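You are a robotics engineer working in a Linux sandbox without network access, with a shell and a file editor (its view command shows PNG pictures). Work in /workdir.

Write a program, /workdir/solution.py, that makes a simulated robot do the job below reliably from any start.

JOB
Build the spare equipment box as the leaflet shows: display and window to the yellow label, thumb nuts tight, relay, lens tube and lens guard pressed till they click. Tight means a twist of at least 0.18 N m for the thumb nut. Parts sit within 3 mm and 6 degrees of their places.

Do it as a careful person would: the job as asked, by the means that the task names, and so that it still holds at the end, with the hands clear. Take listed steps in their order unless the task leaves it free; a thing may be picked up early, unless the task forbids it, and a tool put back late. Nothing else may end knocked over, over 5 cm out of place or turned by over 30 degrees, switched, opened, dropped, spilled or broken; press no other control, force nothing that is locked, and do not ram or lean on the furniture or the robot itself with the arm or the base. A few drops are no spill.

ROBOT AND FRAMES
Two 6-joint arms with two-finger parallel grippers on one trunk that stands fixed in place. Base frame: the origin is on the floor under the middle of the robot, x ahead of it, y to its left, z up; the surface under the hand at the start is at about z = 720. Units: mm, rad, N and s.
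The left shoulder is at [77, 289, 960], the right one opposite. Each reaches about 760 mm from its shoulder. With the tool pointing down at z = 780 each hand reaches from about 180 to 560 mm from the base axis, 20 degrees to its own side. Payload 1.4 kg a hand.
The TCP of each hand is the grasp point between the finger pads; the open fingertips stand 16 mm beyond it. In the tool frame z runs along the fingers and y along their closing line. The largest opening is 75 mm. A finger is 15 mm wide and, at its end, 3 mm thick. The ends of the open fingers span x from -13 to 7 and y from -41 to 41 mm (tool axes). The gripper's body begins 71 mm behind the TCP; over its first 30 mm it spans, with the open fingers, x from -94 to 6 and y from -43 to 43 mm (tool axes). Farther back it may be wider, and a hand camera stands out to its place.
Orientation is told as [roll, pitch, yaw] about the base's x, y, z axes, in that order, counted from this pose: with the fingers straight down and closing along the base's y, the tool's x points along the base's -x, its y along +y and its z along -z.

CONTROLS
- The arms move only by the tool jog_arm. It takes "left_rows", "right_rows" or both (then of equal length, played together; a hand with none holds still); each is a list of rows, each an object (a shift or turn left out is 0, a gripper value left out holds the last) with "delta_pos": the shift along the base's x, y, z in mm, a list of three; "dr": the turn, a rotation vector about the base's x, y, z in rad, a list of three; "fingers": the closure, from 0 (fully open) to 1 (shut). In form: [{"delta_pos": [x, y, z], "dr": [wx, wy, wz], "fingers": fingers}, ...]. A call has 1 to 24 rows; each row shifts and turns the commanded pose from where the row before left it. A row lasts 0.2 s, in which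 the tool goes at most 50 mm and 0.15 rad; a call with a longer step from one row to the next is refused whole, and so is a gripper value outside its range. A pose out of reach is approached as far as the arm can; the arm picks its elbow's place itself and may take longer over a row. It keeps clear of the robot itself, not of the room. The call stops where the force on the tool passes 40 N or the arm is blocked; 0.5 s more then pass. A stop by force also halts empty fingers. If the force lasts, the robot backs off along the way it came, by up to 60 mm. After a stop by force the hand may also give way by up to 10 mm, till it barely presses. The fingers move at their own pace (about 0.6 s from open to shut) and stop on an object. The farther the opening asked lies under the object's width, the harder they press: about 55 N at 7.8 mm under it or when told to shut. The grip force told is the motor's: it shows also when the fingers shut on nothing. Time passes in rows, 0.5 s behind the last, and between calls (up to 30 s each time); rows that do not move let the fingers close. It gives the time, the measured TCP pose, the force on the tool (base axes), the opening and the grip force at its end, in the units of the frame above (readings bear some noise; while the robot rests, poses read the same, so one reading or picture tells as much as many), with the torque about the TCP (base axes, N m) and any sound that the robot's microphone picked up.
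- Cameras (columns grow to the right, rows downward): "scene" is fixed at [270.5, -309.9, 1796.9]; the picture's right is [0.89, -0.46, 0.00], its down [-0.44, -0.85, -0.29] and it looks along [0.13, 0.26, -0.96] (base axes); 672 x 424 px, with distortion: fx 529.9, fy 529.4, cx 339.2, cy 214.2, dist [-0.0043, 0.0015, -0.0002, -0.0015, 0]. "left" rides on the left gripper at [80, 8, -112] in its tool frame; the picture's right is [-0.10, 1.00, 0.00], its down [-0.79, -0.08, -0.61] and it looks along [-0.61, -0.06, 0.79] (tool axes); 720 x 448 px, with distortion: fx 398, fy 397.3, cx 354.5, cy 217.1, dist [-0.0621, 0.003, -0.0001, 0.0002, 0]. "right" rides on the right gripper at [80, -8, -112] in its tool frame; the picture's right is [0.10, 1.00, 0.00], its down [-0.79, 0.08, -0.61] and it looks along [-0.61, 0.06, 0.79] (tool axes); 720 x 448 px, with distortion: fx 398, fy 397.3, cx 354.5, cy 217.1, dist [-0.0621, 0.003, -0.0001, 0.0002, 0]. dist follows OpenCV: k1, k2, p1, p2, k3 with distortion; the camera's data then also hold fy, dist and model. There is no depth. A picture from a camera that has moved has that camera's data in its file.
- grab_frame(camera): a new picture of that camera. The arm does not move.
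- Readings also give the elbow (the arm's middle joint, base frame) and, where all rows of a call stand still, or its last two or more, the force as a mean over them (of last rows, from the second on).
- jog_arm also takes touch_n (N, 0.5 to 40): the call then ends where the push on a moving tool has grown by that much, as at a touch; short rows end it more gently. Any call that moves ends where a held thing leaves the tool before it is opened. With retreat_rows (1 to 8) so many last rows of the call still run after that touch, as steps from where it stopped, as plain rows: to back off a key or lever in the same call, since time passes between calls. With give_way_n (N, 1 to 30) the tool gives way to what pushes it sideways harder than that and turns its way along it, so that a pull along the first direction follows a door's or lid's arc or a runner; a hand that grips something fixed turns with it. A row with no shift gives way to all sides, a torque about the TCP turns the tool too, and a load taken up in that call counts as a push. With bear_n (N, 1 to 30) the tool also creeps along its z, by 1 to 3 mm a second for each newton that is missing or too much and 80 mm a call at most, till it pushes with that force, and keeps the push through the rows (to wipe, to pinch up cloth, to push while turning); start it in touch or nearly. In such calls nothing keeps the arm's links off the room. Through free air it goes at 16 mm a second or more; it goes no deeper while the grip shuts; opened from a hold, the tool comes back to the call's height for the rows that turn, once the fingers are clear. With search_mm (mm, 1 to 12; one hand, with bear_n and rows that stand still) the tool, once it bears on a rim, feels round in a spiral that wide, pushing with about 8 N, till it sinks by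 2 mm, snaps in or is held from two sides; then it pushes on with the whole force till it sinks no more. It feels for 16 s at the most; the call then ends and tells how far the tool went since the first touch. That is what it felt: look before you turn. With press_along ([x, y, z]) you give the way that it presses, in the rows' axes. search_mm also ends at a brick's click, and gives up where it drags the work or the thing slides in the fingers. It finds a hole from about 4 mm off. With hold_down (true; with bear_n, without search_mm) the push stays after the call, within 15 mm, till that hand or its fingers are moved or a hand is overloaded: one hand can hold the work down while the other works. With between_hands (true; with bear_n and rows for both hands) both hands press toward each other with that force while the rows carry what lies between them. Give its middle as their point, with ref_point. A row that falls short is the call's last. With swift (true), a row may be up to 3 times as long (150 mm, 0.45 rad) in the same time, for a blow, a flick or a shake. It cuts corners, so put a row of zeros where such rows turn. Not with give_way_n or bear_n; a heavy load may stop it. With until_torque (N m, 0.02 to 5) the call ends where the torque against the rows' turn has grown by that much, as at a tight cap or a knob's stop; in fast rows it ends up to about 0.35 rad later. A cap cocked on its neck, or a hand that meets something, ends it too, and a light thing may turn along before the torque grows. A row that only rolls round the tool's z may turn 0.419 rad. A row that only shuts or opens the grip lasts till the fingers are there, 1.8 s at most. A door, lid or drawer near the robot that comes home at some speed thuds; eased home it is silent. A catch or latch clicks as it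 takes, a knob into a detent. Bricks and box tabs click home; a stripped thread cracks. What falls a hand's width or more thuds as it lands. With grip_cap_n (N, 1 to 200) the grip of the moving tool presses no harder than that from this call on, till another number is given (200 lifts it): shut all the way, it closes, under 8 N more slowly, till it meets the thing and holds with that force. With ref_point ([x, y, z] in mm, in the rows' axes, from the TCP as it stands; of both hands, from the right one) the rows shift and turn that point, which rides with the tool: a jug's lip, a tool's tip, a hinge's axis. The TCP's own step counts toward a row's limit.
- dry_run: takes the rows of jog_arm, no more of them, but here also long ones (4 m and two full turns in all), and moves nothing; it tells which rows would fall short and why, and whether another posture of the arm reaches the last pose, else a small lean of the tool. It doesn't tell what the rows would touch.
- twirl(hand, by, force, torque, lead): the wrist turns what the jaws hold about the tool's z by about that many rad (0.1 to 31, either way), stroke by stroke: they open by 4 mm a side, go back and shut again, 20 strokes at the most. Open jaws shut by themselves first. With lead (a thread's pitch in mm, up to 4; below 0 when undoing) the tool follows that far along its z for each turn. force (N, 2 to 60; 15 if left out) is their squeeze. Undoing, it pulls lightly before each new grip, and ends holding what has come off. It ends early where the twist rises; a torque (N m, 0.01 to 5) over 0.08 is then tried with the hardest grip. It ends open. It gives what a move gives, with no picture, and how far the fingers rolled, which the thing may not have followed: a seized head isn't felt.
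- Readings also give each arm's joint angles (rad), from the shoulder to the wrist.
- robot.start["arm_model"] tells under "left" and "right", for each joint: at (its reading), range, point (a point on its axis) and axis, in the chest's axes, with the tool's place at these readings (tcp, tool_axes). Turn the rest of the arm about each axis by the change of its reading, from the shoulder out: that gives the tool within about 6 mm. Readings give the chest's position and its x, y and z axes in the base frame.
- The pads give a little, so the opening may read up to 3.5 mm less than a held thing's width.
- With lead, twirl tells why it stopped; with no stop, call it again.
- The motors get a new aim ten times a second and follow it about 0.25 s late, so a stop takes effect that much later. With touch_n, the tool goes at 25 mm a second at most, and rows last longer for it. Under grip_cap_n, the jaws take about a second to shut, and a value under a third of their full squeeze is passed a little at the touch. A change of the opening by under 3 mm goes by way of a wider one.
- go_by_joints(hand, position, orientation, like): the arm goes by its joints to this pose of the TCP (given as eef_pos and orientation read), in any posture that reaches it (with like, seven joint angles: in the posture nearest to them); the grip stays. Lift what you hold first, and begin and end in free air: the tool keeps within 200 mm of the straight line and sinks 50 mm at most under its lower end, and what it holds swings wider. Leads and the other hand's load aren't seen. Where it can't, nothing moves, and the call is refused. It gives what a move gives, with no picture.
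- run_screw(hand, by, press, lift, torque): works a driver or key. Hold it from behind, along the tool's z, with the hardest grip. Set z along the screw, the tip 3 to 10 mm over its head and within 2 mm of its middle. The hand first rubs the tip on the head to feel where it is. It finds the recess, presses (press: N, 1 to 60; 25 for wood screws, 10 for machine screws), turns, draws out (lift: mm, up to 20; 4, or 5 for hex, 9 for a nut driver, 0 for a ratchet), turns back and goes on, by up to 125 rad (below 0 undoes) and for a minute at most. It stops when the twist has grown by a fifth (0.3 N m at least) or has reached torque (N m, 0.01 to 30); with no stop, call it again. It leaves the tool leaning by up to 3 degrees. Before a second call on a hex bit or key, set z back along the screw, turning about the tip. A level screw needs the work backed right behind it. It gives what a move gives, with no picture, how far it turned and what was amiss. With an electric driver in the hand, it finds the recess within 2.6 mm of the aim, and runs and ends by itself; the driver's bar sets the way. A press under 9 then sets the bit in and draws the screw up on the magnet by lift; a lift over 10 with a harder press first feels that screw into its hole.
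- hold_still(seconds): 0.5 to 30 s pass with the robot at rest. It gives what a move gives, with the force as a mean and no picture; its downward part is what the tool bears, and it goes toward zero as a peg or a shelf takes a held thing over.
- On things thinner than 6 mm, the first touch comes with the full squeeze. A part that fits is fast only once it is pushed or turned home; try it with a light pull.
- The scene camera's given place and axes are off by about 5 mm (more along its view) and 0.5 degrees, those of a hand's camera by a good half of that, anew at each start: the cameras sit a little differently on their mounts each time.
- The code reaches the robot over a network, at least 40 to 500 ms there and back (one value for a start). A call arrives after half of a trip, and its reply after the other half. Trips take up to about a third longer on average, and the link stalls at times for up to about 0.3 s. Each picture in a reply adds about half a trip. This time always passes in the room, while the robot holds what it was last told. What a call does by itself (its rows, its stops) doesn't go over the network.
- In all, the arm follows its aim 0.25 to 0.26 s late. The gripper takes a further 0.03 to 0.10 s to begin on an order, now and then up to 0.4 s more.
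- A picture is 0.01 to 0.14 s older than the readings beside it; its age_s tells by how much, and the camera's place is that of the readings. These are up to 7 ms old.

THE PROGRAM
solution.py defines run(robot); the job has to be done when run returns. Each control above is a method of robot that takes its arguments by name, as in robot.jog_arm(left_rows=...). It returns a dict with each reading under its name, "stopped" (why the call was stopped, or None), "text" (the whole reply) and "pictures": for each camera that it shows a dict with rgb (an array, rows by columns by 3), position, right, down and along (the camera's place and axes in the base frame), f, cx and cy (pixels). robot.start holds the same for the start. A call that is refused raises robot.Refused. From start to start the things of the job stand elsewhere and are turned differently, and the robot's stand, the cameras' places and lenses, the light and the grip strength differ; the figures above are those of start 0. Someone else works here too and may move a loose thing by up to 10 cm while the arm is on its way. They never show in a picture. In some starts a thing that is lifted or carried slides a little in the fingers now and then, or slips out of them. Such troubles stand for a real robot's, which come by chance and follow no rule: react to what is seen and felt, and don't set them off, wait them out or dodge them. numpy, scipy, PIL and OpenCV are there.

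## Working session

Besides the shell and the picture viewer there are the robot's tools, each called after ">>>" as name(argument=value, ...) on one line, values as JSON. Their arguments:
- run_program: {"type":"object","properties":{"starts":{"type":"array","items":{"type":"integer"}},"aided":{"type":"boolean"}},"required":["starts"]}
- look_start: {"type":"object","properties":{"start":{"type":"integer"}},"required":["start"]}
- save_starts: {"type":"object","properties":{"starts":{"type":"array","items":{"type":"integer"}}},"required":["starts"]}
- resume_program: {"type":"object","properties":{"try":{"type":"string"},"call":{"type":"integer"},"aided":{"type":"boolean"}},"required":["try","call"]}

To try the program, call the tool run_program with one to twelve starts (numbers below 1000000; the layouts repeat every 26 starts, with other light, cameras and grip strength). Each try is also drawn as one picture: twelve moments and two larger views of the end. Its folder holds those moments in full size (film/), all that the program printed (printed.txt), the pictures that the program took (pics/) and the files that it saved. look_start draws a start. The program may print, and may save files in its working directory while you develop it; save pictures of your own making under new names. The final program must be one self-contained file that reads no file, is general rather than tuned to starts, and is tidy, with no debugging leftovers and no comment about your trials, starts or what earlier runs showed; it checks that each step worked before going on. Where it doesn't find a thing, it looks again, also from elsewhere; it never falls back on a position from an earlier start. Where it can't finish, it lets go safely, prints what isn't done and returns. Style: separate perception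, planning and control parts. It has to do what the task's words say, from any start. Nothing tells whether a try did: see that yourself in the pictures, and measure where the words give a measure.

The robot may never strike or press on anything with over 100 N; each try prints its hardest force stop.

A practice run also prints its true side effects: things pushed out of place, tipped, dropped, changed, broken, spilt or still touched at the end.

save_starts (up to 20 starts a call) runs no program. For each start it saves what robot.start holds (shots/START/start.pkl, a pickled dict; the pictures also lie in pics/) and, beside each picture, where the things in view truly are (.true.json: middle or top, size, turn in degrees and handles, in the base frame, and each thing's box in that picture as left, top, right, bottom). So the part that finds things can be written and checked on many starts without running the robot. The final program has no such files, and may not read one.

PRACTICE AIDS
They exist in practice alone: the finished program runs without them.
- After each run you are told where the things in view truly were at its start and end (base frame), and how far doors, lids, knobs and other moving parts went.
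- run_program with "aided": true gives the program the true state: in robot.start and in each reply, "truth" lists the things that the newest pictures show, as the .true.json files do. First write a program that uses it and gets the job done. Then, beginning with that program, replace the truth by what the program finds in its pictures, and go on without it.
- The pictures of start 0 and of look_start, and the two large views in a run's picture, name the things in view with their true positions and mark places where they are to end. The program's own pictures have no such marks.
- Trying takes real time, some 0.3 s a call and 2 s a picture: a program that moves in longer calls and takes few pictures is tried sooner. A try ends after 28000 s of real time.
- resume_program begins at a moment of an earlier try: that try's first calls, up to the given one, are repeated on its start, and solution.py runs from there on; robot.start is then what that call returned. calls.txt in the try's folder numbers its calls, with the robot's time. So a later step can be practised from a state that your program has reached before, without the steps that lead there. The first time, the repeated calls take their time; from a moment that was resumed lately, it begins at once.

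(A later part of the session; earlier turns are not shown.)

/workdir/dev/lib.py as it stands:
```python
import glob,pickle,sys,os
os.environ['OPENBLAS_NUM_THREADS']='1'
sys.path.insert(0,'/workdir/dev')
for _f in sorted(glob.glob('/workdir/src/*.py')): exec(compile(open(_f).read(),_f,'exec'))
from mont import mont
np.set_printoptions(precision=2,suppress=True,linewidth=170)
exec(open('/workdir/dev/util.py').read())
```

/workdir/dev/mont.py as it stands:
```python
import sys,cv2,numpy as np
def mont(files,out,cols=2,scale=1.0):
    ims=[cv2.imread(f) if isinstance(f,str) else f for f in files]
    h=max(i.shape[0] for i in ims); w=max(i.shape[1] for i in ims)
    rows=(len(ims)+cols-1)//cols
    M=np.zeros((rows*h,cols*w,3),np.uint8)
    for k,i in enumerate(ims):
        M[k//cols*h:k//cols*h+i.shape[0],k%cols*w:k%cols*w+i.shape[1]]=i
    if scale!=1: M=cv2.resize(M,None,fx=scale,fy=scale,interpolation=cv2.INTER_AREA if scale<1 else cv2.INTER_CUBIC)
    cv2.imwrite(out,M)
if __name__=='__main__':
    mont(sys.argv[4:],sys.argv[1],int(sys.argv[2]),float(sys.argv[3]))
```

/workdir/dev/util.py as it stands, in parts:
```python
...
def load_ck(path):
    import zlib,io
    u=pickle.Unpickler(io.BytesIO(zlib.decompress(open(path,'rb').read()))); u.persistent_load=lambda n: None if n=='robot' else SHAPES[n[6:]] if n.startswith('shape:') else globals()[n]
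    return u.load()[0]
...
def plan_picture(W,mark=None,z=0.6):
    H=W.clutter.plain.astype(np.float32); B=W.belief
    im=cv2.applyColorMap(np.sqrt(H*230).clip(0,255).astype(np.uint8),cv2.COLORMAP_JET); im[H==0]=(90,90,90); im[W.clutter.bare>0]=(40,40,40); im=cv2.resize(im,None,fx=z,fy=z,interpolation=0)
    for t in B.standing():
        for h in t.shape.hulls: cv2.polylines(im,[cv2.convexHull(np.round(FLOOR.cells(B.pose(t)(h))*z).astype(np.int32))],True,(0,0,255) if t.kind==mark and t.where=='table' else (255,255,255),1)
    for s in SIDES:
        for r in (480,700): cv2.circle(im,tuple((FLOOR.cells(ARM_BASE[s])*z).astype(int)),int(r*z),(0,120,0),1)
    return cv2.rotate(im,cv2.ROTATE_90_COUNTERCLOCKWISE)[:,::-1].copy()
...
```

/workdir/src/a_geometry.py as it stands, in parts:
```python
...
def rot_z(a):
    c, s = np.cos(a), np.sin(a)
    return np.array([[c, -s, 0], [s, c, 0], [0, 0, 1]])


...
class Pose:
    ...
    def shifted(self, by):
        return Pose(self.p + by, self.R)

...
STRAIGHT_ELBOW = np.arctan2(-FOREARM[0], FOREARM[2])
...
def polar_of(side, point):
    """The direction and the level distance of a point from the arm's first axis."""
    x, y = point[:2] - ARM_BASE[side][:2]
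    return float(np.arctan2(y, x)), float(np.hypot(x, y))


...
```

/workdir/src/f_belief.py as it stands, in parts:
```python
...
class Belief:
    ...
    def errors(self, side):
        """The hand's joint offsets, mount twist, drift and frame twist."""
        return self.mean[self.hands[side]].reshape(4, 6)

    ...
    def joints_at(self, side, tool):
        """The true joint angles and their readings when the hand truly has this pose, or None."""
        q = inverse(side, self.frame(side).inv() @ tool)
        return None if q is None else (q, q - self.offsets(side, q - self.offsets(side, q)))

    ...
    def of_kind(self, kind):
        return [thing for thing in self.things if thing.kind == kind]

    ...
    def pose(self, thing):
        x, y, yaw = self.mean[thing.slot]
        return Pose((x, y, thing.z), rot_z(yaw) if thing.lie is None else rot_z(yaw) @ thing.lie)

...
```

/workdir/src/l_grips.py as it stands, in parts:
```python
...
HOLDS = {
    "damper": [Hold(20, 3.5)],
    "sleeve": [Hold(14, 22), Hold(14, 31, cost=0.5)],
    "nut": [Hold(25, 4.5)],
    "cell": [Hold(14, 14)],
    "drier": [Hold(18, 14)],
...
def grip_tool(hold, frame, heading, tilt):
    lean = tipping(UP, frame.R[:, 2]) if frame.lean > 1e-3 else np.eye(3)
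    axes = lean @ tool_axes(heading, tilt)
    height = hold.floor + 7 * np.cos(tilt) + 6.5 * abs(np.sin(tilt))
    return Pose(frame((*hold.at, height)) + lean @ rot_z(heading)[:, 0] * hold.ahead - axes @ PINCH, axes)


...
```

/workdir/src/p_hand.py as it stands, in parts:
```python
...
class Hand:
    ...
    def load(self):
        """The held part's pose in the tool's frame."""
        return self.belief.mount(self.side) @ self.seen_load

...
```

```bash
cd /workdir; cat src/f_belief.py; cat dev/z.py; python dev/z.py 034_start114 0 0 720 448 1 334 338 340
```

```text
# ======================================================================================
# Perception: what is believed about the hands and the parts
# ======================================================================================

COUNTS = {"bracket": 1, "damper": 4, "plate": 1, "gauge": 1, "relay": 1, "cell": 1, "drier": 1, "tube": 1,
          "sleeve": 4, "hood": 1, "nut": 4, "guard": 1}
# How the joints give under the arm's weight: the turn at a middle posture, and its change with the posture.
SAG, SAG_POSTURE = np.radians([0, 0.58, -0.27, 1.15, 0, 0]), np.array([0, 0.8, 1.1, 1.0, 0, 0])
SAG_RATE = np.array([0, 0.0042, -0.0033, -0.0088, -0.0125, 0])
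# The readings are zeroed near this tool pose; that shifts and tips each arm's frame.
ZEROED_AT, FRAME_TWIST = (0.0, 390.0, 780.0), np.array([4.5, 0, 0.6, 0, -0.0143, 0])
OFFSET_SPREAD = np.radians([0.5, 0.45, 0.35, 2.2, 1.7, 2.2])
MOUNT_SPREAD = np.array([2.3, 2.0, 2.3, 0.004, 0.004, 0.01])
DRIFT_SPREAD = np.radians([0.13, 0.12, 0.15, 0.2, 0.12, 0.1])
STRETCHED_SPREAD = np.radians([0, 0.3, 0.5, 0.4, 0, 0])
FRAME_SPREAD = np.array([0.8, 0.8, 1.0, 0.003, 0.006, 0.001])
DOUBTED = 2


@dataclass(eq=False)
class Thing:
    """One part. `where` is "lost", "table", "held" or "built"; `slot` points into the belief.

    `lie` is its turn from upright if it leans or has toppled; `misses` counts the last pictures that failed to show it;
    `clicks` counts what was heard to click home, less what popped loose, while it was held; `twist` is what a nut was tightened to."""
    kind: str
    slot: slice
    z: float = TABLE_Z
    where: str = "lost"
    lie: np.ndarray = None
    misses: int = 0
    clicks: int = 0
    twist: float = 0.0

    @property
    def shape(self):
        return SHAPES[self.kind]


class Belief:
    """A Kalman filter over each hand's errors and each part's place and turn.

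    A hand has lasting joint offsets, a twist of its camera on the mount, a drift of the joints that
    changes with the posture, and a twist of the whole arm's frame."""

    def __init__(self):
        self.hands = {side: slice(24 * n, 24 * n + 24) for n, side in enumerate(SIDES)}
        kinds = [kind for kind, count in COUNTS.items() for _ in range(count)]
        self.things = [Thing(kind, slice(48 + 3 * n, 51 + 3 * n)) for n, kind in enumerate(kinds)]
        self.last_joints = {side: np.zeros(6) for side in SIDES}
        self.zeroed = {side: polar_tool(side, *ZEROED_AT) for side in SIDES}
        self.forget()

    def forget(self):
        self.mean = np.zeros(48 + 3 * len(self.things))
        self.doubt(dict.fromkeys(SIDES, 1.0), 1.0)
        for thing in self.things:
            thing.where = "lost"

    def doubt(self, shares, shift):
        """Keeps the values, but allows each hand this share of its whole spread and each part this shift."""
        root = np.diag(np.concatenate([OFFSET_SPREAD, MOUNT_SPREAD, DRIFT_SPREAD, FRAME_SPREAD] * 2
                                      + [(shift, shift, shift / 150)] * len(self.things)))
        for side, tool in self.zeroed.items():
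            hand = self.hands[side]
            root[hand, hand][18:21, :6] = -joint_twists(side, inverse(side, tool), tool.p)[:3] * OFFSET_SPREAD
            root[hand] *= shares[side]
        self.cov = root @ root.T

    def errors(self, side):
        """The hand's joint offsets, mount twist, drift and frame twist."""
        return self.mean[self.hands[side]].reshape(4, 6)

    def offsets(self, side, joints):
        return SAG + SAG_RATE * (joints - SAG_POSTURE) + self.errors(side)[0] + self.errors(side)[2]

    def frame(self, side):
        return Pose().moved(FRAME_TWIST + self.errors(side)[3], self.zeroed[side].p)

    def mount(self, side):
        return MOUNTS[side].moved(self.errors(side)[1], MOUNTS[side].p)

    def true_tool(self, side, read, joints):
        return self.frame(side) @ forward(side, joints + self.offsets(side, joints)) @ forward(side, joints).inv() @ read

    def joints_at(self, side, tool):
        """The true joint angles and their readings when the hand truly has this pose, or None."""
        q = inverse(side, self.frame(side).inv() @ tool)
        return None if q is None else (q, q - self.offsets(side, q - self.offsets(side, q)))

    def aim(self, picture):
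        """Sets the picture's camera where it is believed to have been."""
        side = picture.side
        picture.tool = self.true_tool(side, picture.read, picture.joints)
        picture.pose = picture.tool @ self.mount(side)

    def of_kind(self, kind):
        return [thing for thing in self.things if thing.kind == kind]

    def standing(self, without=()):
        return [thing for thing in self.things if thing.where in ("table", "built") and thing not in without]

    def assembly(self):
        """The bracket and all that is built on it."""
        return self.of_kind("bracket") + [thing for thing in self.things if thing.where == "built"]

    def pose(self, thing):
        x, y, yaw = self.mean[thing.slot]
        return Pose((x, y, thing.z), rot_z(yaw) if thing.lie is None else rot_z(yaw) @ thing.lie)

    def placed(self, things):
        return [(thing.shape, self.pose(thing)) for thing in things]

    def put(self, thing, pose, where="table", shift=2.0, turn=1.5):
        """Starts a part afresh at a pose that is known to `shift` mm and `turn` degrees."""
        pose = head_up(thing.kind, pose)
        thing.z, thing.where, thing.lie, thing.misses = pose.p[2], where, pose.R if pose.lean > 0.03 else None, 0
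        self.mean[thing.slot] = *pose.p[:2], pose.yaw if thing.lie is None else 0.0
        self.cov[thing.slot] = self.cov[:, thing.slot] = 0
        self.cov[thing.slot, thing.slot] = np.diag([shift, shift, np.radians(turn)]) ** 2

    def loosen(self, things, shift, turn):
        """Allows that these parts have moved as one."""
        centre, rates = self.pose(things[0]).p, np.zeros((len(self.mean), 3))
        for thing in things:
            x, y, _ = self.pose(thing).p - centre
            rates[thing.slot] = np.array([[1, 0, -y], [0, 1, x], [0, 0, 1]]) * (shift, shift, np.radians(turn))
        self.cov += rates @ rates.T

    def move_assembly(self, pose):
        """Puts the bracket at this pose, and all that is built on it along with it."""
        things = self.assembly()
        change = pose @ self.pose(things[0]).inv()
        for thing in things:
            self.put(thing, change @ self.pose(thing), "table" if thing is things[0] else "built", 0.5, 0.3)
        self.loosen(things, 2.0, 1.5)

    def turn_round(self, thing):
        """Gives a part half a turn where it stands."""
        if thing.kind == "bracket":
            self.move_assembly(self.pose(thing) @ Pose(R=rot_z(np.pi)))
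        else:
            self.mean[thing.slot.stop - 1] += np.pi

    def note_joints(self, side, joints):
        """The drift fades as the posture changes; the first joint's play changes at the least move."""
        change = np.abs(joints - self.last_joints[side])
        self.last_joints[side] = joints
        keep = np.full(6, np.exp(-change.sum() / 1.5 - 0.02))
        keep[0] = min(keep[0], max(1 - change[0] / 0.02, 0.6 * keep[0]))
        drift = np.arange(len(self.mean))[self.hands[side]][12:18]
        self.mean[drift] *= keep
        self.cov[drift] *= keep[:, None]
        self.cov[:, drift] *= keep
        spread = DRIFT_SPREAD + STRETCHED_SPREAD * np.clip((EASY_ELBOW + 0.15 - joints[2]) / 0.3, 0, 1)
        self.cov[drift, drift] += (1 - keep ** 2) * spread ** 2

    def shake(self, side, times):
        """Allows that the hand lies farther from where it is believed than it mostly does."""
        drift = np.arange(len(self.mean))[self.hands[side]][12:18]
        self.cov[drift, drift] += (times * DRIFT_SPREAD) ** 2

    def camera_rates(self, picture):
        """How the camera's twist about its lens depends on the state: an array 6 x n."""
        side = picture.side
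        joints = joint_twists(side, picture.joints + self.offsets(side, picture.joints), picture.pose.p)
        frame, rates = np.eye(6), np.zeros((6, len(self.mean)))
        frame[:3, 3:] = np.cross(np.eye(3), picture.pose.p - self.zeroed[side].p).T
        rates[:, self.hands[side]] = np.hstack([joints, np.kron(np.eye(2), picture.tool.R), joints, frame])
        return rates

    def edge_rates(self, picture, edges, things):
        """How the pixels of edges depend on the state: an array n x 2 x state."""
        rates = -pixel_rates(picture, edges.points, picture.pose.p) @ self.camera_rates(picture)
        for number, thing in enumerate(things):
            own = edges.group // 1000 == number
            rates[own, :, thing.slot] = pixel_rates(picture, edges.points[own], self.pose(thing).p)[..., [0, 1, 5]]
        return rates

    def observe(self, picture, blockers=(), ignored=()):
        """Fits all standing parts to the picture's edges. Gives each seen part's (score, edge count)."""
        self.aim(picture)
        things = [t for t in self.standing(ignored) if in_view(picture, t.shape, self.pose(t))]
        blockers = [*blockers, *self.placed(self.standing([*things, *ignored]))]
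        start, root = self.mean.copy(), np.linalg.cholesky(self.cov + 1e-12 * np.eye(len(self.cov)))
        size, scores, trusted = len(start), {}, np.ones(len(things))
        total = np.zeros(size + 3 * len(things))
        for stage in ("search", "rough", "fine", "fine") if things else ():
            edges = expected_edges(picture, self.placed(things), blockers)
            if len(edges) < 8:
                self.mean = start
                break
            rates, owner = self.edge_rates(picture, edges, things) @ root, edges.group // 1000
            if stage == "search":
                total[:size] = search_edges([(picture, edges, rates)])
            else:
                across = np.hstack([(edges.normals[:, :, None] * rates).sum(1), model_slack(edges, len(things))])
                reach, widths = EDGE_STAGES[stage]
                offsets, weights = edge_candidates(picture, edges, reach)
                total[size:] = 0
                step, share, information = settle(across, offsets, weights * trusted[owner, None], 0 * total, widths, total)
                total += step
                share = agreement(across @ step, offsets, weights, widths[-1])
                scores = {t: (float(share[owner == n].mean()), int((owner == n).sum()))
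                          for n, t in enumerate(things) if (owner == n).any()}
                trusted = np.array([np.clip((scores.get(t, (0,))[0] - 0.2) / 0.2, 0.001, 1) for t in things])
            self.mean = start + root @ total[:size]
            self.aim(picture)
        else:
            if things:
                self.cov = root @ np.linalg.inv(information)[:size, :size] @ root.T
        self.aim(picture)
        return scores


def follow_load(picture, shape, pose):
    """Fits a held part anew. It mostly stays put, but it may have slid down in the fingers, and a wide one may have swung."""
    def in_hand(shift, turn):
        return np.kron(np.eye(2), picture.tool.R) @ freedom_of(shift, turn)

    wide = shape.radius > 30
    best = fit_shape([picture], shape, pose, in_hand(0.3, (0.2, 0.5 if wide else 0.2, 0.2)), centre=picture.tool(PINCH), search=0)
    slides = [(in_hand((0.5, 0.3, 4.5), (0.3, 2, 0.3)), 0.05), (in_hand((3, 0.3, 6), (0.3, 9, 0.3)), 0.2)]
    for freedom, margin in slides if wide else [(freedom_of((0.3, 0.3, 4.5), 0.2), 0.05)]:
        slid = fit_shape([picture], shape, pose, freedom, centre=picture.tool(PINCH))
        before, after = pose(shape.middle), slid.pose(shape.middle)
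        if slid.score > best.score + margin + 0.2 * (after[2] > before[2]) and norm(picture.project(after) - picture.project(before)) > 1.5:
            best = slid
        if best.score > 0.5:
            break
    return best


def model_slack(edges, count, pixels=0.3):
    """Lets each part's edges shift and swell a little in each picture, since no model is exact."""
    slack = np.zeros((len(edges), count, 3))
    for number in range(count):
        own = edges.group // 1000 == number
        if own.any():
            outward = unit(edges.pixels[own] - edges.pixels[own].mean(0))
            slack[own, number] = pixels * np.column_stack([edges.normals[own], (edges.normals[own] * outward).sum(1)])
    return slack.reshape(len(edges), -1)


def in_view(picture, shape, pose):
    middle = picture.pose.inv()(pose(shape.middle))
    if middle[2] < 30:
        return False
    margin = shape.reach / middle[2] * picture.focal[0]
    pixel = picture.pixels(middle)
    return bool((pixel > -margin).all() and (pixel < np.array(picture.free.shape[::-1]) + margin).all())


# z.py run x0 y0 w h zoom call...
exec(open('/workdir/dev/lib.py').read())
run=sys.argv[1]; x0,y0,w,h,z=map(int,sys.argv[2:7]); calls=list(map(int,sys.argv[7:])); ims=[]
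for l in load_looks(run):
    if l['call'] in calls:
        P=look_pic(l); placed=[(SHAPES[k],p) for k,wh,p in l['things'] if wh in('table','built') and in_view(P,SHAPES[k],p)]
        if l['held']: placed.append((SHAPES[l['held'][0]],P.pose@l['held'][1]))
        im=draw(P,placed,z)[y0*z:(y0+h)*z,x0*z:(x0+w)*z].copy(); cv2.putText(im,str(l['call']),(4,16),0,0.6,(255,0,255),2); ims.append(im)
mont(ims,'/tmp/a.png',max(1,min(len(ims),1500//(w*z))))
```

View /tmp/a.png

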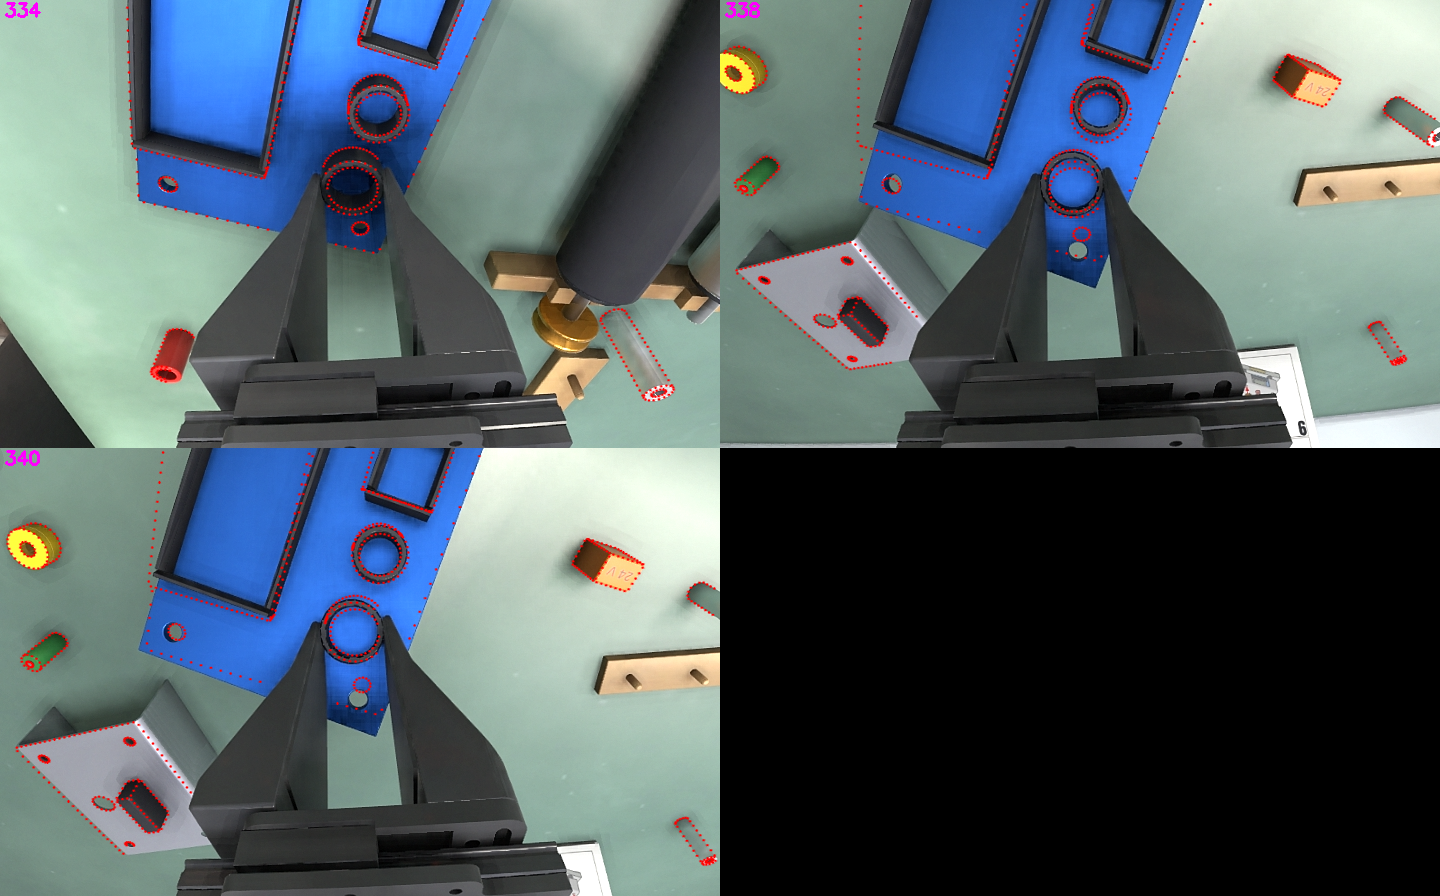

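```bash
cd /workdir; cat src/e_fit.py | sed -n '/^def fit_shape/,/^$/p;/^class Fit/,/^$/p'; sed -n '/^def fit_shape/,$p' src/e_fit.py | head -70; grep -h "pick plate\|pick hood" runs/03[34]_*/log.txt | sed 's/^[^ ]* *[^ ]* *//' | awk '{print $2,$4,$5}' | sort | uniq -c; for r in runs/03[34]_*/; do echo -n "$r "; grep "pick plate" $r/log.txt | sed 's/.*G(//; s/ o.*c/ c/; s/at\[/[/' | tr '\n' ' '; echo; done; cat dev/held.py
```

```text
class Fit:
    """A shape's pose as seen, the share of its edges that show there, and their number."""
    pose: Pose
    score: float = 0.0
    count: int = 0

def fit_shape(pictures, shape, pose, freedom, blockers=(), centre=None, search=1):
    """Moves a shape onto its edges in pictures whose cameras are known.

def fit_shape(pictures, shape, pose, freedom, blockers=(), centre=None, search=1):
    """Moves a shape onto its edges in pictures whose cameras are known.

    freedom (6 x k) holds the twists about centre that are one standard deviation each.
    It is first sought in as many pictures as `search` says."""
    centre = pose(shape.middle) if centre is None else centre
    total, fit = np.zeros(freedom.shape[1]), Fit(pose)
    for stage in ("search", "rough", "fine", "fine")[0 if search else 1:]:
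        views = [(p, expected_edges(p, [(shape, fit.pose)], blockers)) for p in pictures]
        views = [(p, e, pixel_rates(p, e.points, centre + freedom[:3] @ total) @ freedom) for p, e in views if len(e) > 5]
        if not views:
            return Fit(pose)
        if stage == "search":
            total = search_edges(sorted(views, key=lambda view: -len(view[1]))[:search])
        else:
            reach, widths = EDGE_STAGES[stage]
            across = np.vstack([(e.normals[:, :, None] * rates).sum(1) for _, e, rates in views])
            offsets, weights = map(np.vstack, zip(*[edge_candidates(p, e, reach) for p, e, _ in views]))
            step, share, _ = settle(across, offsets, weights, 0 * total, widths, total)
            total, fit.score, fit.count = total + step, float(share.mean()), len(share)
        fit.pose = pose.moved(freedom @ total, centre)
    return fit


def search_edges(views):
    """The best of many trial moves, drawn ever closer round the best ones so far.

    views holds pictures, each with its expected edges and the rates at which their pixels move."""
    draw = np.random.default_rng(0)
    picks = [draw.permutation(len(edges))[:max(160 // len(views), 70)] for _, edges, _ in views]
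    rates = np.vstack([view[2][some] for view, some in zip(views, picks)])
    _, wide, ways = np.linalg.svd(rates.reshape(2 * len(rates), -1) / np.sqrt(len(rates)), full_matrices=False)
    k = int(min((wide > 0.8).sum(), 6))
    if norm(wide[:k]) < 1.5:
        return np.zeros(rates.shape[2])
    views = [(picture, edges.pixels[some].astype(np.float32), edges.normals[some], (own[some] @ ways[:k].T).reshape(-1, k).T.astype(np.float32))
             for (picture, edges, own), some in zip(views, picks)]
    trials = np.vstack([np.zeros(k), 1.3 * draw.normal(size=(int(np.clip(25 * norm(wide[:k]) ** 1.5, 150, 4000)), k))])
    for slack, radius in [(True, 3.0)] * (1 + 3 * (wide[k - 1] > 2 and k > 4)) + [(True, 1.5), (False, 0.8), (False, 0)]:
        support = sum(edge_support(picture, pixels + (trials.astype(np.float32) @ own).reshape(len(trials), -1, 2), normals, slack).sum(1)
                      for picture, pixels, normals, own in views)
        best = trials[np.argsort(0.004 * (trials ** 2).sum(1) - support / len(rates))[:8]]
        trials = np.vstack([best, best.repeat(30, 0) + draw.normal(size=(240, k)) * np.minimum(radius / wide[:k], 0.6)])
    return best[0] @ ways[:k]


def freedom_of(shift, turn):
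    """Independent shifts (mm) and turns (degrees) about the base's axes, as standard deviations."""
    sizes = np.concatenate([np.broadcast_to(shift, 3), np.radians(np.broadcast_to(turn, 3))])
    return np.diag(sizes)[:, sizes > 0]


      4 hood#15 w14 t0
      1 hood#15 w14 t28
      1 hood#15 w14 t46
      1 hood#15 w14 t66
      9 hood#15 w15 t0
      1 hood#15 w15 t56
      7 hood#15 w44 t0
      2 hood#15 w44 t20
      3 hood#15 w44 t28
      1 hood#15 w44 t35
      1 hood#15 w44 t41
      1 hood#15 w44 t46
      1 hood#15 w44 t50
      2 plate#5 w19.6 t0
      1 plate#5 w23.4 t0
      2 plate#5 w23.4 t20
      2 plate#5 w23.4 t35
      1 plate#5 w23.4 t41
      1 plate#5 w23.4 t46
      1 plate#5 w23.4 t56
      3 plate#5 w3.5 t35
      1 plate#5 w3.5 t54
     22 plate#5 w46.7 t0
      1 plate#5 w46.7 t20
      2 plate#5 w46.7 t28
      1 plate#5 w46.7 t41
      3 plate#5 w46.7 t46
runs/033_start103/ left w23.4 t46 h-53 c6.2 [659. 217. 743.] ) left w46.7 t0 h-4 c0.1 [337. 495. 742.] ) 
runs/033_start107/ left w3.5 t35 h-7 c6.9 [669. 273. 744.] ) right w46.7 t0 h32 c0.0 [ 348. -162.  742.] ) 
runs/033_start111/ left w46.7 t46 h351 c2.6 [714. 225. 743.] ) left w19.6 t0 h43 c5.3 [449. 179. 742.] ) 
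runs/033_start79/ left w23.4 t41 h-41 c5.6 [658. 187. 743.] ) right w46.7 t0 h75 c0.2 [ 314. -192.  742.] ) 
runs/033_start80/ left w23.4 t35 h-54 c5.6 [621. 219. 744.] ) left w46.7 t0 h141 c1.0 [310. 453. 742.] ) left w46.7 t0 h141 c1.0 [308. 450. 742.] ) 
runs/033_start89/ left w46.7 t20 h-4 c1.1 [588. 190. 744.] ) right w46.7 t0 h115 c0.6 [ 398. -139.  742.] ) 
runs/033_start90/ left w3.5 t35 h-19 c7.0 [648. 226. 744.] ) left w46.7 t0 h-60 c0.3 [351. 289. 742.] ) 
runs/033_start91/ left w23.4 t35 h-45 c5.4 [654. 147. 744.] ) left w46.7 t0 h-36 c0.1 [348. 328. 742.] ) 
runs/033_start92/ left w23.4 t20 h-52 c4.5 [568. 242. 744.] ) right w46.7 t0 h250 c1.1 [ 334. -249.  742.] ) 
runs/033_start93/ right w46.7 t41 h53 c2.4 [581.  69. 743.] ) right w46.7 t0 h11 c0.0 [ 490. -185.  742.] ) 
runs/033_start97/ left w3.5 t35 h-7 c6.9 [651. 175. 744.] ) right w46.7 t0 h42 c0.0 [ 477. -169.  742.] ) 
runs/034_start108/ left w23.4 t20 h-44 c4.4 [598. 169. 744.] ) right w46.7 t0 h282 c0.9 [ 507. -124.  742.] ) 
runs/034_start109/ left w46.7 t28 h-52 c2.1 [606. 110. 744.] ) right w46.7 t0 h-65 c0.4 [ 291. -248.  742.] ) 
runs/034_start112/ 
runs/034_start113/ right w3.5 t54 h31 c7.9 [631.  86. 742.] ) right w46.7 t0 h98 c0.7 [ 481. -240.  742.] ) 
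runs/034_start114/ left w46.7 t0 h84 c3.0 [585. 228. 742.] ) left w23.4 t0 h-78 c3.9 [350. 446. 742.] ) 
runs/034_start120/ left w46.7 t28 h334 c1.6 [624. 234. 744.] ) right w46.7 t0 h295 c0.5 [ 339. -224.  742.] ) right w46.7 t0 h291 c0.5 [ 350. -222.  742.] ) 
runs/034_start121/ left w23.4 t56 h-53 c6.7 [677.  47. 741.] ) right w46.7 t0 h-44 c0.7 [297.   9. 742.] ) 
runs/034_start122/ left w19.6 t0 h-85 c3.5 [566. 208. 742.] ) right w46.7 t0 h38 c0.1 [ 402. -158.  742.] ) right w46.7 t0 h266 c1.2 [ 424. -141.  742.] ) 
runs/034_start124/ 
runs/034_start125/ right w46.7 t46 h79 c3.2 [579.  31. 743.] ) right w46.7 t0 h14 c0.0 [ 491. -161.  742.] ) 
runs/034_start137/ left w46.7 t46 h351 c2.6 [715. 224. 743.] ) left w46.7 t0 h104 c1.1 [496. 191. 742.] ) 
# held.py: every held sequence with its pictures and the truth -> /tmp/held.pkl ; prints the ones that truly moved in the fingers
exec(open('/workdir/dev/lib.py').read())
def sequences(run):
    L=load_looks(run); cur=None
    for a,b in zip(L,L[1:]):
        if b['held']:
            kind=b['held'][0]
            if not a['held'] or cur is None:
                p=min([p for k,w,p in a['things'] if k==kind],key=lambda p:norm(p.p-a['tool'].p))
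                cur=dict(run=run,kind=kind,first=a,seen=a['pose'].inv()@p,looks=[]); yield cur
            cur['looks'].append(b)
        else: cur=None
def truth_for(l,kind,pose):
    c=[t for t in l['truth'] if NAMES.get(t['name'])==kind and norm(np.array(t['centre'][:2])-pose(SHAPES[kind].middle)[:2])<15 and abs(t['foot_top_z'][0]-footing(kind,pose)[2])<30]
    return min(c,key=lambda t:norm(np.array(t['centre'][:2])-pose.p[:2])) if c else None
def errs(l,kind,pose):
    t=truth_for(l,kind,pose)
    if t is None: return None
    return footing(kind,pose)[2]-t['foot_top_z'][0], np.degrees(pose.lean)-t['tilt']
RUNS=[r for r in sorted(os.listdir('/workdir/runs')) if r[:3] in('030','032','033','034','035') and os.path.exists(f'/workdir/runs/{r}/looks.pkl')]
if __name__=='__main__':
  for run in RUNS:
    for s in list(sequences(run)):
        rows=[(l['call'],errs(l,s['kind'],l['pose']@s['seen']),errs(l,s['kind'],l['pose']@l['held'][1])) for l in s['looks']]
        rows=[r for r in rows if r[1] and r[2]]
        if any(abs(r[1][0])>2.2 or abs(r[1][1])>2.5 or abs(r[2][0])>2.2 or abs(r[2][1])>2.5 for r in rows):
            print(run,s['kind'],' '.join(f"{c}:{a[0]:.0f},{a[1]:.0f}|{b[0]:.0f},{b[1]:.0f}" for c,a,b in rows[:9]))
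```

```bash
cd /workdir; cat src/a_geometry.py | sed -n '/^ARM_BASE\|^SIDES/,$p' | head -190; awk -F'[][ ]' '$2>=622' runs/034_start113/log.txt | cut -c1-250; ls runs/034_start113 | head -30
```

```text
SIDES = ("left", "right")
SIGN = {"left": -1.0, "right": 1.0}
ARM_BASE = {"left": np.array([60.0, 300.0, 960.0]), "right": np.array([60.0, -300.0, 960.0])}
SHOULDER, UPPER_ARM, WRIST = 20.0, 264.0, 74.0
FOREARM = np.array([-60.0, 0.0, 245.0])
STRAIGHT_ELBOW = np.arctan2(-FOREARM[0], FOREARM[2])
EASY_ELBOW = STRAIGHT_ELBOW + 0.38
WRIST_TO_TCP = np.array([44.0, 0.0, 166.3])


def arm_points(side, q):
    """The first axis, shoulder, elbow, pitch joint and wrist for six joint angles."""
    links = np.array([(0, 0, 0), (SHOULDER, 0, 0), UPPER_ARM * rot_y(q[1])[:, 2], rot_y(q[1] + q[2]) @ FOREARM,
                      WRIST * rot_y(q[1] + q[2] + q[3])[:, 2]])
    return ARM_BASE[side] + np.cumsum(links, 0) @ rot_z(q[0]).T


def forward(side, q):
    """The tool's pose for six joint angles (turn, shoulder, elbow, pitch, swing, roll)."""
    R = rot_z(q[0]) @ rot_y(q[1] + q[2] + q[3]) @ rot_x(q[4]) @ rot_z(q[5])
    return Pose(arm_points(side, q)[-1] + R @ WRIST_TO_TCP, R)


def within_limits(q):
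    return q[1] < 2.0 and STRAIGHT_ELBOW + 0.14 < q[2] < 2.55 and bool((np.abs(q[3:]) < (1.44, 1.4, 2.0)).all())


def inverse(side, tool):
    """The joint angles for a tool pose, or None if there are none. Their limits are not checked."""
    wrist = tool.p - tool.R @ WRIST_TO_TCP - ARM_BASE[side]
    turn = np.arctan2(wrist[1], wrist[0])
    M = rot_z(-turn) @ tool.R
    swing = -np.arcsin(np.clip(M[1, 2], -1, 1))
    pitch = np.arctan2(M[0, 2], M[2, 2]) % (2 * np.pi)
    roll = np.arctan2(M[1, 0], M[1, 1])
    out = np.hypot(wrist[0], wrist[1]) - SHOULDER - WRIST * np.sin(pitch)
    up = wrist[2] - WRIST * np.cos(pitch)
    span, forearm = np.hypot(out, up), norm(FOREARM)
    if not 50 < span < UPPER_ARM + forearm:
        return None
    bend = np.arccos((span ** 2 - UPPER_ARM ** 2 - forearm ** 2) / (2 * UPPER_ARM * forearm))
    shoulder = np.arctan2(out, up) - np.arctan2(forearm * np.sin(bend), UPPER_ARM + forearm * np.cos(bend))
    elbow = bend + STRAIGHT_ELBOW
    return np.array([turn, shoulder, elbow, pitch - shoulder - elbow, swing, roll])


def joint_twists(side, q, centre):
    """The tool's twist about centre for each joint's turn: an array 6 x 6, one column a joint."""
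    turn, pitch = rot_z(q[0]), rot_z(q[0]) @ rot_y(q[1] + q[2] + q[3])
    points = arm_points(side, q)
    axes = np.array([UP, turn[:, 1], turn[:, 1], turn[:, 1], pitch[:, 0], pitch @ rot_x(q[4])[:, 2]])
    return np.vstack([np.cross(axes, centre - points[[0, 1, 2, 3, 4, 4]]).T, axes.T])


def polar_of(side, point):
    """The direction and the level distance of a point from the arm's first axis."""
    x, y = point[:2] - ARM_BASE[side][:2]
    return float(np.arctan2(y, x)), float(np.hypot(x, y))


def polar_tool(side, bearing, radius, z, tilt=0.0, roll=0.0):
    """A tool pose told from the arm's first axis. Bearing and roll count towards the other arm."""
    bearing, roll = SIGN[side] * bearing, SIGN[side] * roll
    place = ARM_BASE[side][:2] + radius * np.array([np.cos(bearing), np.sin(bearing)])
    return Pose((*place, z), tool_axes(bearing + roll, tilt))


def joints_of(side, reply):
    j, s = reply[side + "_joint angles"], SIGN[side]
    return np.array([s * j[0], j[1], j[3], j[4], s * (j[5] - np.pi / 2), s * j[6]])


def tool_of(side, reply):
    R = Rotation.from_euler("xyz", reply[side + "_orientation"]).as_matrix() @ TOOL_DOWN
    return Pose(reply[side + "_eef_pos"], R)


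[622 1067s]      ~ jog_a l 9 [ -0.1  -0.6 -48.8] {'touch_n': np.int64(15)} at [273.4, -6.1, 807.0] F [-1.2, 0.7, 0.7] M [0.01, 0.01, 0.01] op 12.8  
[623 1069s]      ~ jog_a l 4 [ -0.   -0.1 -10. ]  at [273.3, -6.1, 800.5] F [1.0, -0.6, 9.6] M [-0.02, -0.08, 0.01] op 12.8  
[624 1069s]      look damper#4:0.86/17[0.3 1.4] tube#10:0.76/19 gauge#6:0.71/9[0.2 0.9] plate#5:0.89/140[-0.4  1.1] | low:  tool [268.6 -13.3 797.2]
[624 1069s]      held P([267.6 -11.8 759.7] y-12) true [268.0, -13.0] [760.0, 806.0] yaw -67.0 tilt 0 [([315.0, -64.0], -82.0)]
[624 1069s]    -> True
[624 1069s]  push_home left Seat(sleeve (-58.0, -40.0, 39.5))
[625 1071s]     ~ jog_a l 2 [0. 0. 0.]  at [272.9, -4.6, 798.8] F [-0.4, 1.5, 5.0] M [-0.08, -0.03, -0.02] op 23.5  
[626 1073s]    ~ jog_a l 7 [-0.6  2.2 74.5]  at [273.0, -4.7, 869.9] F [1.3, -0.1, -1.5] M [-0.04, 0.0, -0.03] op 23.5  
[627 1073s]    look tube#10:0.75/54 sleeve#13:0.90/79[-0.4  1.3] gauge#6:0.58/54[0.3 1.9] damper#4:0.76/8[0.4 1.4] | low:  tool [268.4 -12.1 864.9]
[627 1073s] CHECKPOINT sleeve real 2118s cpu 191s pics 239
[628 1075s]   ~ jog_a l 2 [ 0.3 -0.  16.1]  at [273.1, -4.9, 885.6] F [0.0, 0.6, -1.5] M [-0.02, 0.0, -0.01] op 23.5  
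[628 1075s] fit Seat(sleeve (58.0, -40.0, 39.5))
[628 1075s]  bring Seat(sleeve (58.0, -40.0, 39.5))
[628 1075s]   TROUBLE the sleeve is out of reach
[628 1075s] fit Seat(sleeve (58.0, -40.0, 39.5))
[628 1075s]  bring Seat(sleeve (58.0, -40.0, 39.5))
[628 1075s]   TROUBLE the sleeve is out of reach
[628 1075s] fit Seat(sleeve (58.0, -40.0, 39.5))
[628 1075s]  bring Seat(sleeve (58.0, -40.0, 39.5))
[628 1075s]   TROUBLE the sleeve is out of reach
[628 1075s] fit Seat(sleeve (58.0, -40.0, 39.5))
[628 1075s]  bring Seat(sleeve (58.0, -40.0, 39.5))
[628 1075s]   TROUBLE the sleeve is out of reach
[628 1075s] fit Seat(sleeve (58.0, -40.0, 39.5))
[628 1075s]  bring Seat(sleeve (58.0, -40.0, 39.5))
[628 1075s]   TROUBLE the sleeve is out of reach
[628 1075s] fit Seat(sleeve (58.0, -40.0, 39.5))
[628 1075s]  bring Seat(sleeve (58.0, -40.0, 39.5))
[628 1075s]   TROUBLE the sleeve is out of reach
[628 1075s] fit Seat(sleeve (58.0, -40.0, 39.5))
[628 1075s]  bring Seat(sleeve (58.0, -40.0, 39.5))
[628 1075s]   TROUBLE the sleeve is out of reach
[628 1075s] park left
[629 1097s]    ~ jog_a l 24 [-53.9 489.7  97.5]  at [220.6, 486.4, 984.4] F [3.2, 1.7, -0.1] M [0.02, -0.01, 0.02] op 23.5  
[630 1097s]    ~ jog_a l 1 [-0. -0.  0.]  at [219.9, 486.3, 984.4] F [1.2, 0.6, 0.2] M [-0.03, -0.03, -0.02] op 23.5  
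[630 1097s] park right
calls.txt
ck
film
film.png
log.txt
looks.pkl
ov
pics
printed.txt
solution.py
```

```bash
cd /workdir; ls runs/034_start113/ck | tail -4; grep -n "^PINCH\|^FINGER\|^FULL" src/*.py; cat > /tmp/t2.py <<'E'
exec(open('/workdir/dev/lib.py').read())
W=load_ck(sorted(glob.glob('/workdir/runs/034_start113/ck/*'))[-1]); B=W.belief
t=[t for t in B.of_kind('sleeve') if t.where=='table'][0]; pose=B.pose(t); print(pose.p,polar_of('left',pose.p)); print(np.degrees(B.errors('left')[0]),B.errors('left')[3])
room=W.room(t); h0=HOLDS['sleeve'][0]
for depth in (9,5.5,4):
  for ahead in (0,-2,-4):
    hold=replace(h0,floor=46-depth,ahead=ahead); row=[]
    for tilt in range(50,91,4):
        tool=grip_tool(hold,pose,polar_of('left',pose.p)[0],np.radians(tilt))
        # how far must it be drawn in to be reachable
        br=rot_z(polar_of('left',pose.p)[0])[:,0]
        def ok(tl,m):
            f=B.joints_at('left',tl); return f and min(f[0][2],f[1][2])>STRAIGHT_ELBOW+m
        s=[next((d for d in np.arange(-20,60,0.5) if ok(tool.shifted(-d*br),m)),None) for m in (0.14,0.02)]
        row.append(f"{tilt}:{s[0]}/{s[1]}")
    print(depth,ahead,*row)
E
python /tmp/t2.py; python - <<'E'
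import pickle,glob
s=pickle.load(open(sorted(glob.glob('/workdir/shots/*/start.pkl'))[0],'rb'))
for j in s['arm_model']['left']['joints'] if 'joints' in s['arm_model']['left'] else [s['arm_model']['left']]: print(j)
E
```

```text
0540_tube.z
0563_sleeve.z
0604_sleeve.z
0627_sleeve.z
src/c_parts.py:6:FULL_OPENING = 75.0
src/c_parts.py:7:FINGER_TIP = 16.0
src/c_parts.py:9:FINGER = np.array([[16, -6, 2.2], [8, -13, 3.2], [0, -20, 4.3], [-12, -32, 6.7], [-30, -50, 14.7],
src/c_parts.py:11:FINGER_FRONT = 7.0
src/c_parts.py:12:PINCH = np.array([0.5, 0.0, 9.0])
src/k_room.py:8:FINGER_MARGIN, BODY_MARGIN, TRAVEL_MARGIN = (2, 1.4), (7, 5), (16, 14)
[789.43 160.36 720.  ] (-0.1891531156869544, 742.6766283353745)
[-0.07 -0.19  0.41 -3.99 -0.43 -1.95] [-14.79   1.32   2.39   0.     0.    -0.  ]
9 0 50:57.5/56.5 54:44.5/43.5 58:33.0/31.5 62:22.0/21.0 66:13.0/11.5 70:5.5/4.0 74:-0.5/-2.0 78:-5.0/-6.0 82:-7.5/-8.5 86:-8.0/-9.0 90:-6.5/-8.0
9 -2 50:55.5/54.5 54:42.5/41.5 58:31.0/29.5 62:20.0/19.0 66:11.0/9.5 70:3.5/2.0 74:-2.5/-4.0 78:-7.0/-8.0 82:-9.5/-10.5 86:-10.0/-11.0 90:-8.5/-10.0
9 -4 50:53.5/52.5 54:40.5/39.5 58:29.0/27.5 62:18.0/17.0 66:9.0/7.5 70:1.5/0.0 74:-4.5/-6.0 78:-9.0/-10.0 82:-11.5/-12.5 86:-12.0/-13.0 90:-10.5/-12.0
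5.5 0 50:57.5/56.5 54:44.5/43.0 58:32.5/31.5 62:22.0/20.5 66:12.5/11.5 70:5.0/3.5 74:-1.0/-2.5 78:-5.5/-7.0 82:-8.0/-9.5 86:-9.0/-10.0 90:-7.5/-9.0
5.5 -2 50:55.5/54.5 54:42.5/41.0 58:30.5/29.5 62:20.0/18.5 66:10.5/9.5 70:3.0/1.5 74:-3.0/-4.5 78:-7.5/-9.0 82:-10.0/-11.5 86:-11.0/-12.0 90:-9.5/-11.0
5.5 -4 50:53.5/52.5 54:40.5/39.0 58:28.5/27.5 62:18.0/16.5 66:8.5/7.5 70:1.0/-0.5 74:-5.0/-6.5 78:-9.5/-11.0 82:-12.0/-13.5 86:-13.0/-14.0 90:-11.5/-13.0
4 0 50:57.5/56.5 54:44.5/43.0 58:32.5/31.0 62:22.0/20.5 66:12.5/11.0 70:5.0/3.5 74:-1.5/-2.5 78:-6.0/-7.0 82:-8.5/-10.0 86:-9.0/-10.5 90:-8.0/-9.5
4 -2 50:55.5/54.5 54:42.5/41.0 58:30.5/29.0 62:20.0/18.5 66:10.5/9.0 70:3.0/1.5 74:-3.5/-4.5 78:-8.0/-9.0 82:-10.5/-12.0 86:-11.0/-12.5 90:-10.0/-11.5
4 -4 50:53.5/52.5 54:40.5/39.0 58:28.5/27.0 62:18.0/16.5 66:8.5/7.0 70:1.0/-0.5 74:-5.5/-6.5 78:-10.0/-11.0 82:-12.5/-14.0 86:-13.0/-14.5 90:-12.0/-13.5
{'at': [0.56618, 0.31922, 0.0, 1.43396, 1.38632, 1.56347, 0.562], 'range': [[-2.58309, 3.01942], [-1.53589, 2.05949], [0.0, 0.0], [0.03491, 3.05433], [-1.53589, 1.53589], [0.03491, 3.10669], [-2.05949, 2.05949]], 'point': [[60.0, 300.0, -40.9], [76.9, 289.2, 0.0], [76.9, 289.2, 0.0], [146.8, 244.8, 250.7], [359.3, 109.7, 265.2], [392.8, 88.5, 191.3], [359.4, 109.4, 155.9]], 'axis': [[0.0, 0.0, -1.0], [0.5365, 0.8439, 0.0], [0.0, 0.0, 0.0], [0.5365, 0.8439, 0.0], [0.5365, 0.8439, 0.0], [0.8439, -0.5365, 0.0022], [0.0021, 0.0073, 1.0]], 'slides': [False, False, False, False, False, False, False], 'tcp': [315.1, 108.6, 25.0], 'tool_axes': [[-1.0, 0.0043, 0.002], [0.0043, 1.0, -0.0074], [-0.0021, -0.0073, -1.0]]}
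```

```bash
cd /workdir; ls runs/034_start113/pics | sed -n '1,5p;20,24p'; python - <<'E'
exec(open('/workdir/dev/lib.py').read())
W=load_ck(sorted(glob.glob('/workdir/runs/034_start113/ck/*'))[-1]); cv2.imwrite('/tmp/a.png',plan_picture(W,'sleeve'))
E
```

```text
000_left.json
000_left.png
000_right.json
000_right.png
000_scene.json
018_left.png
020_left.json
020_left.png
023_left.json
023_left.png
```

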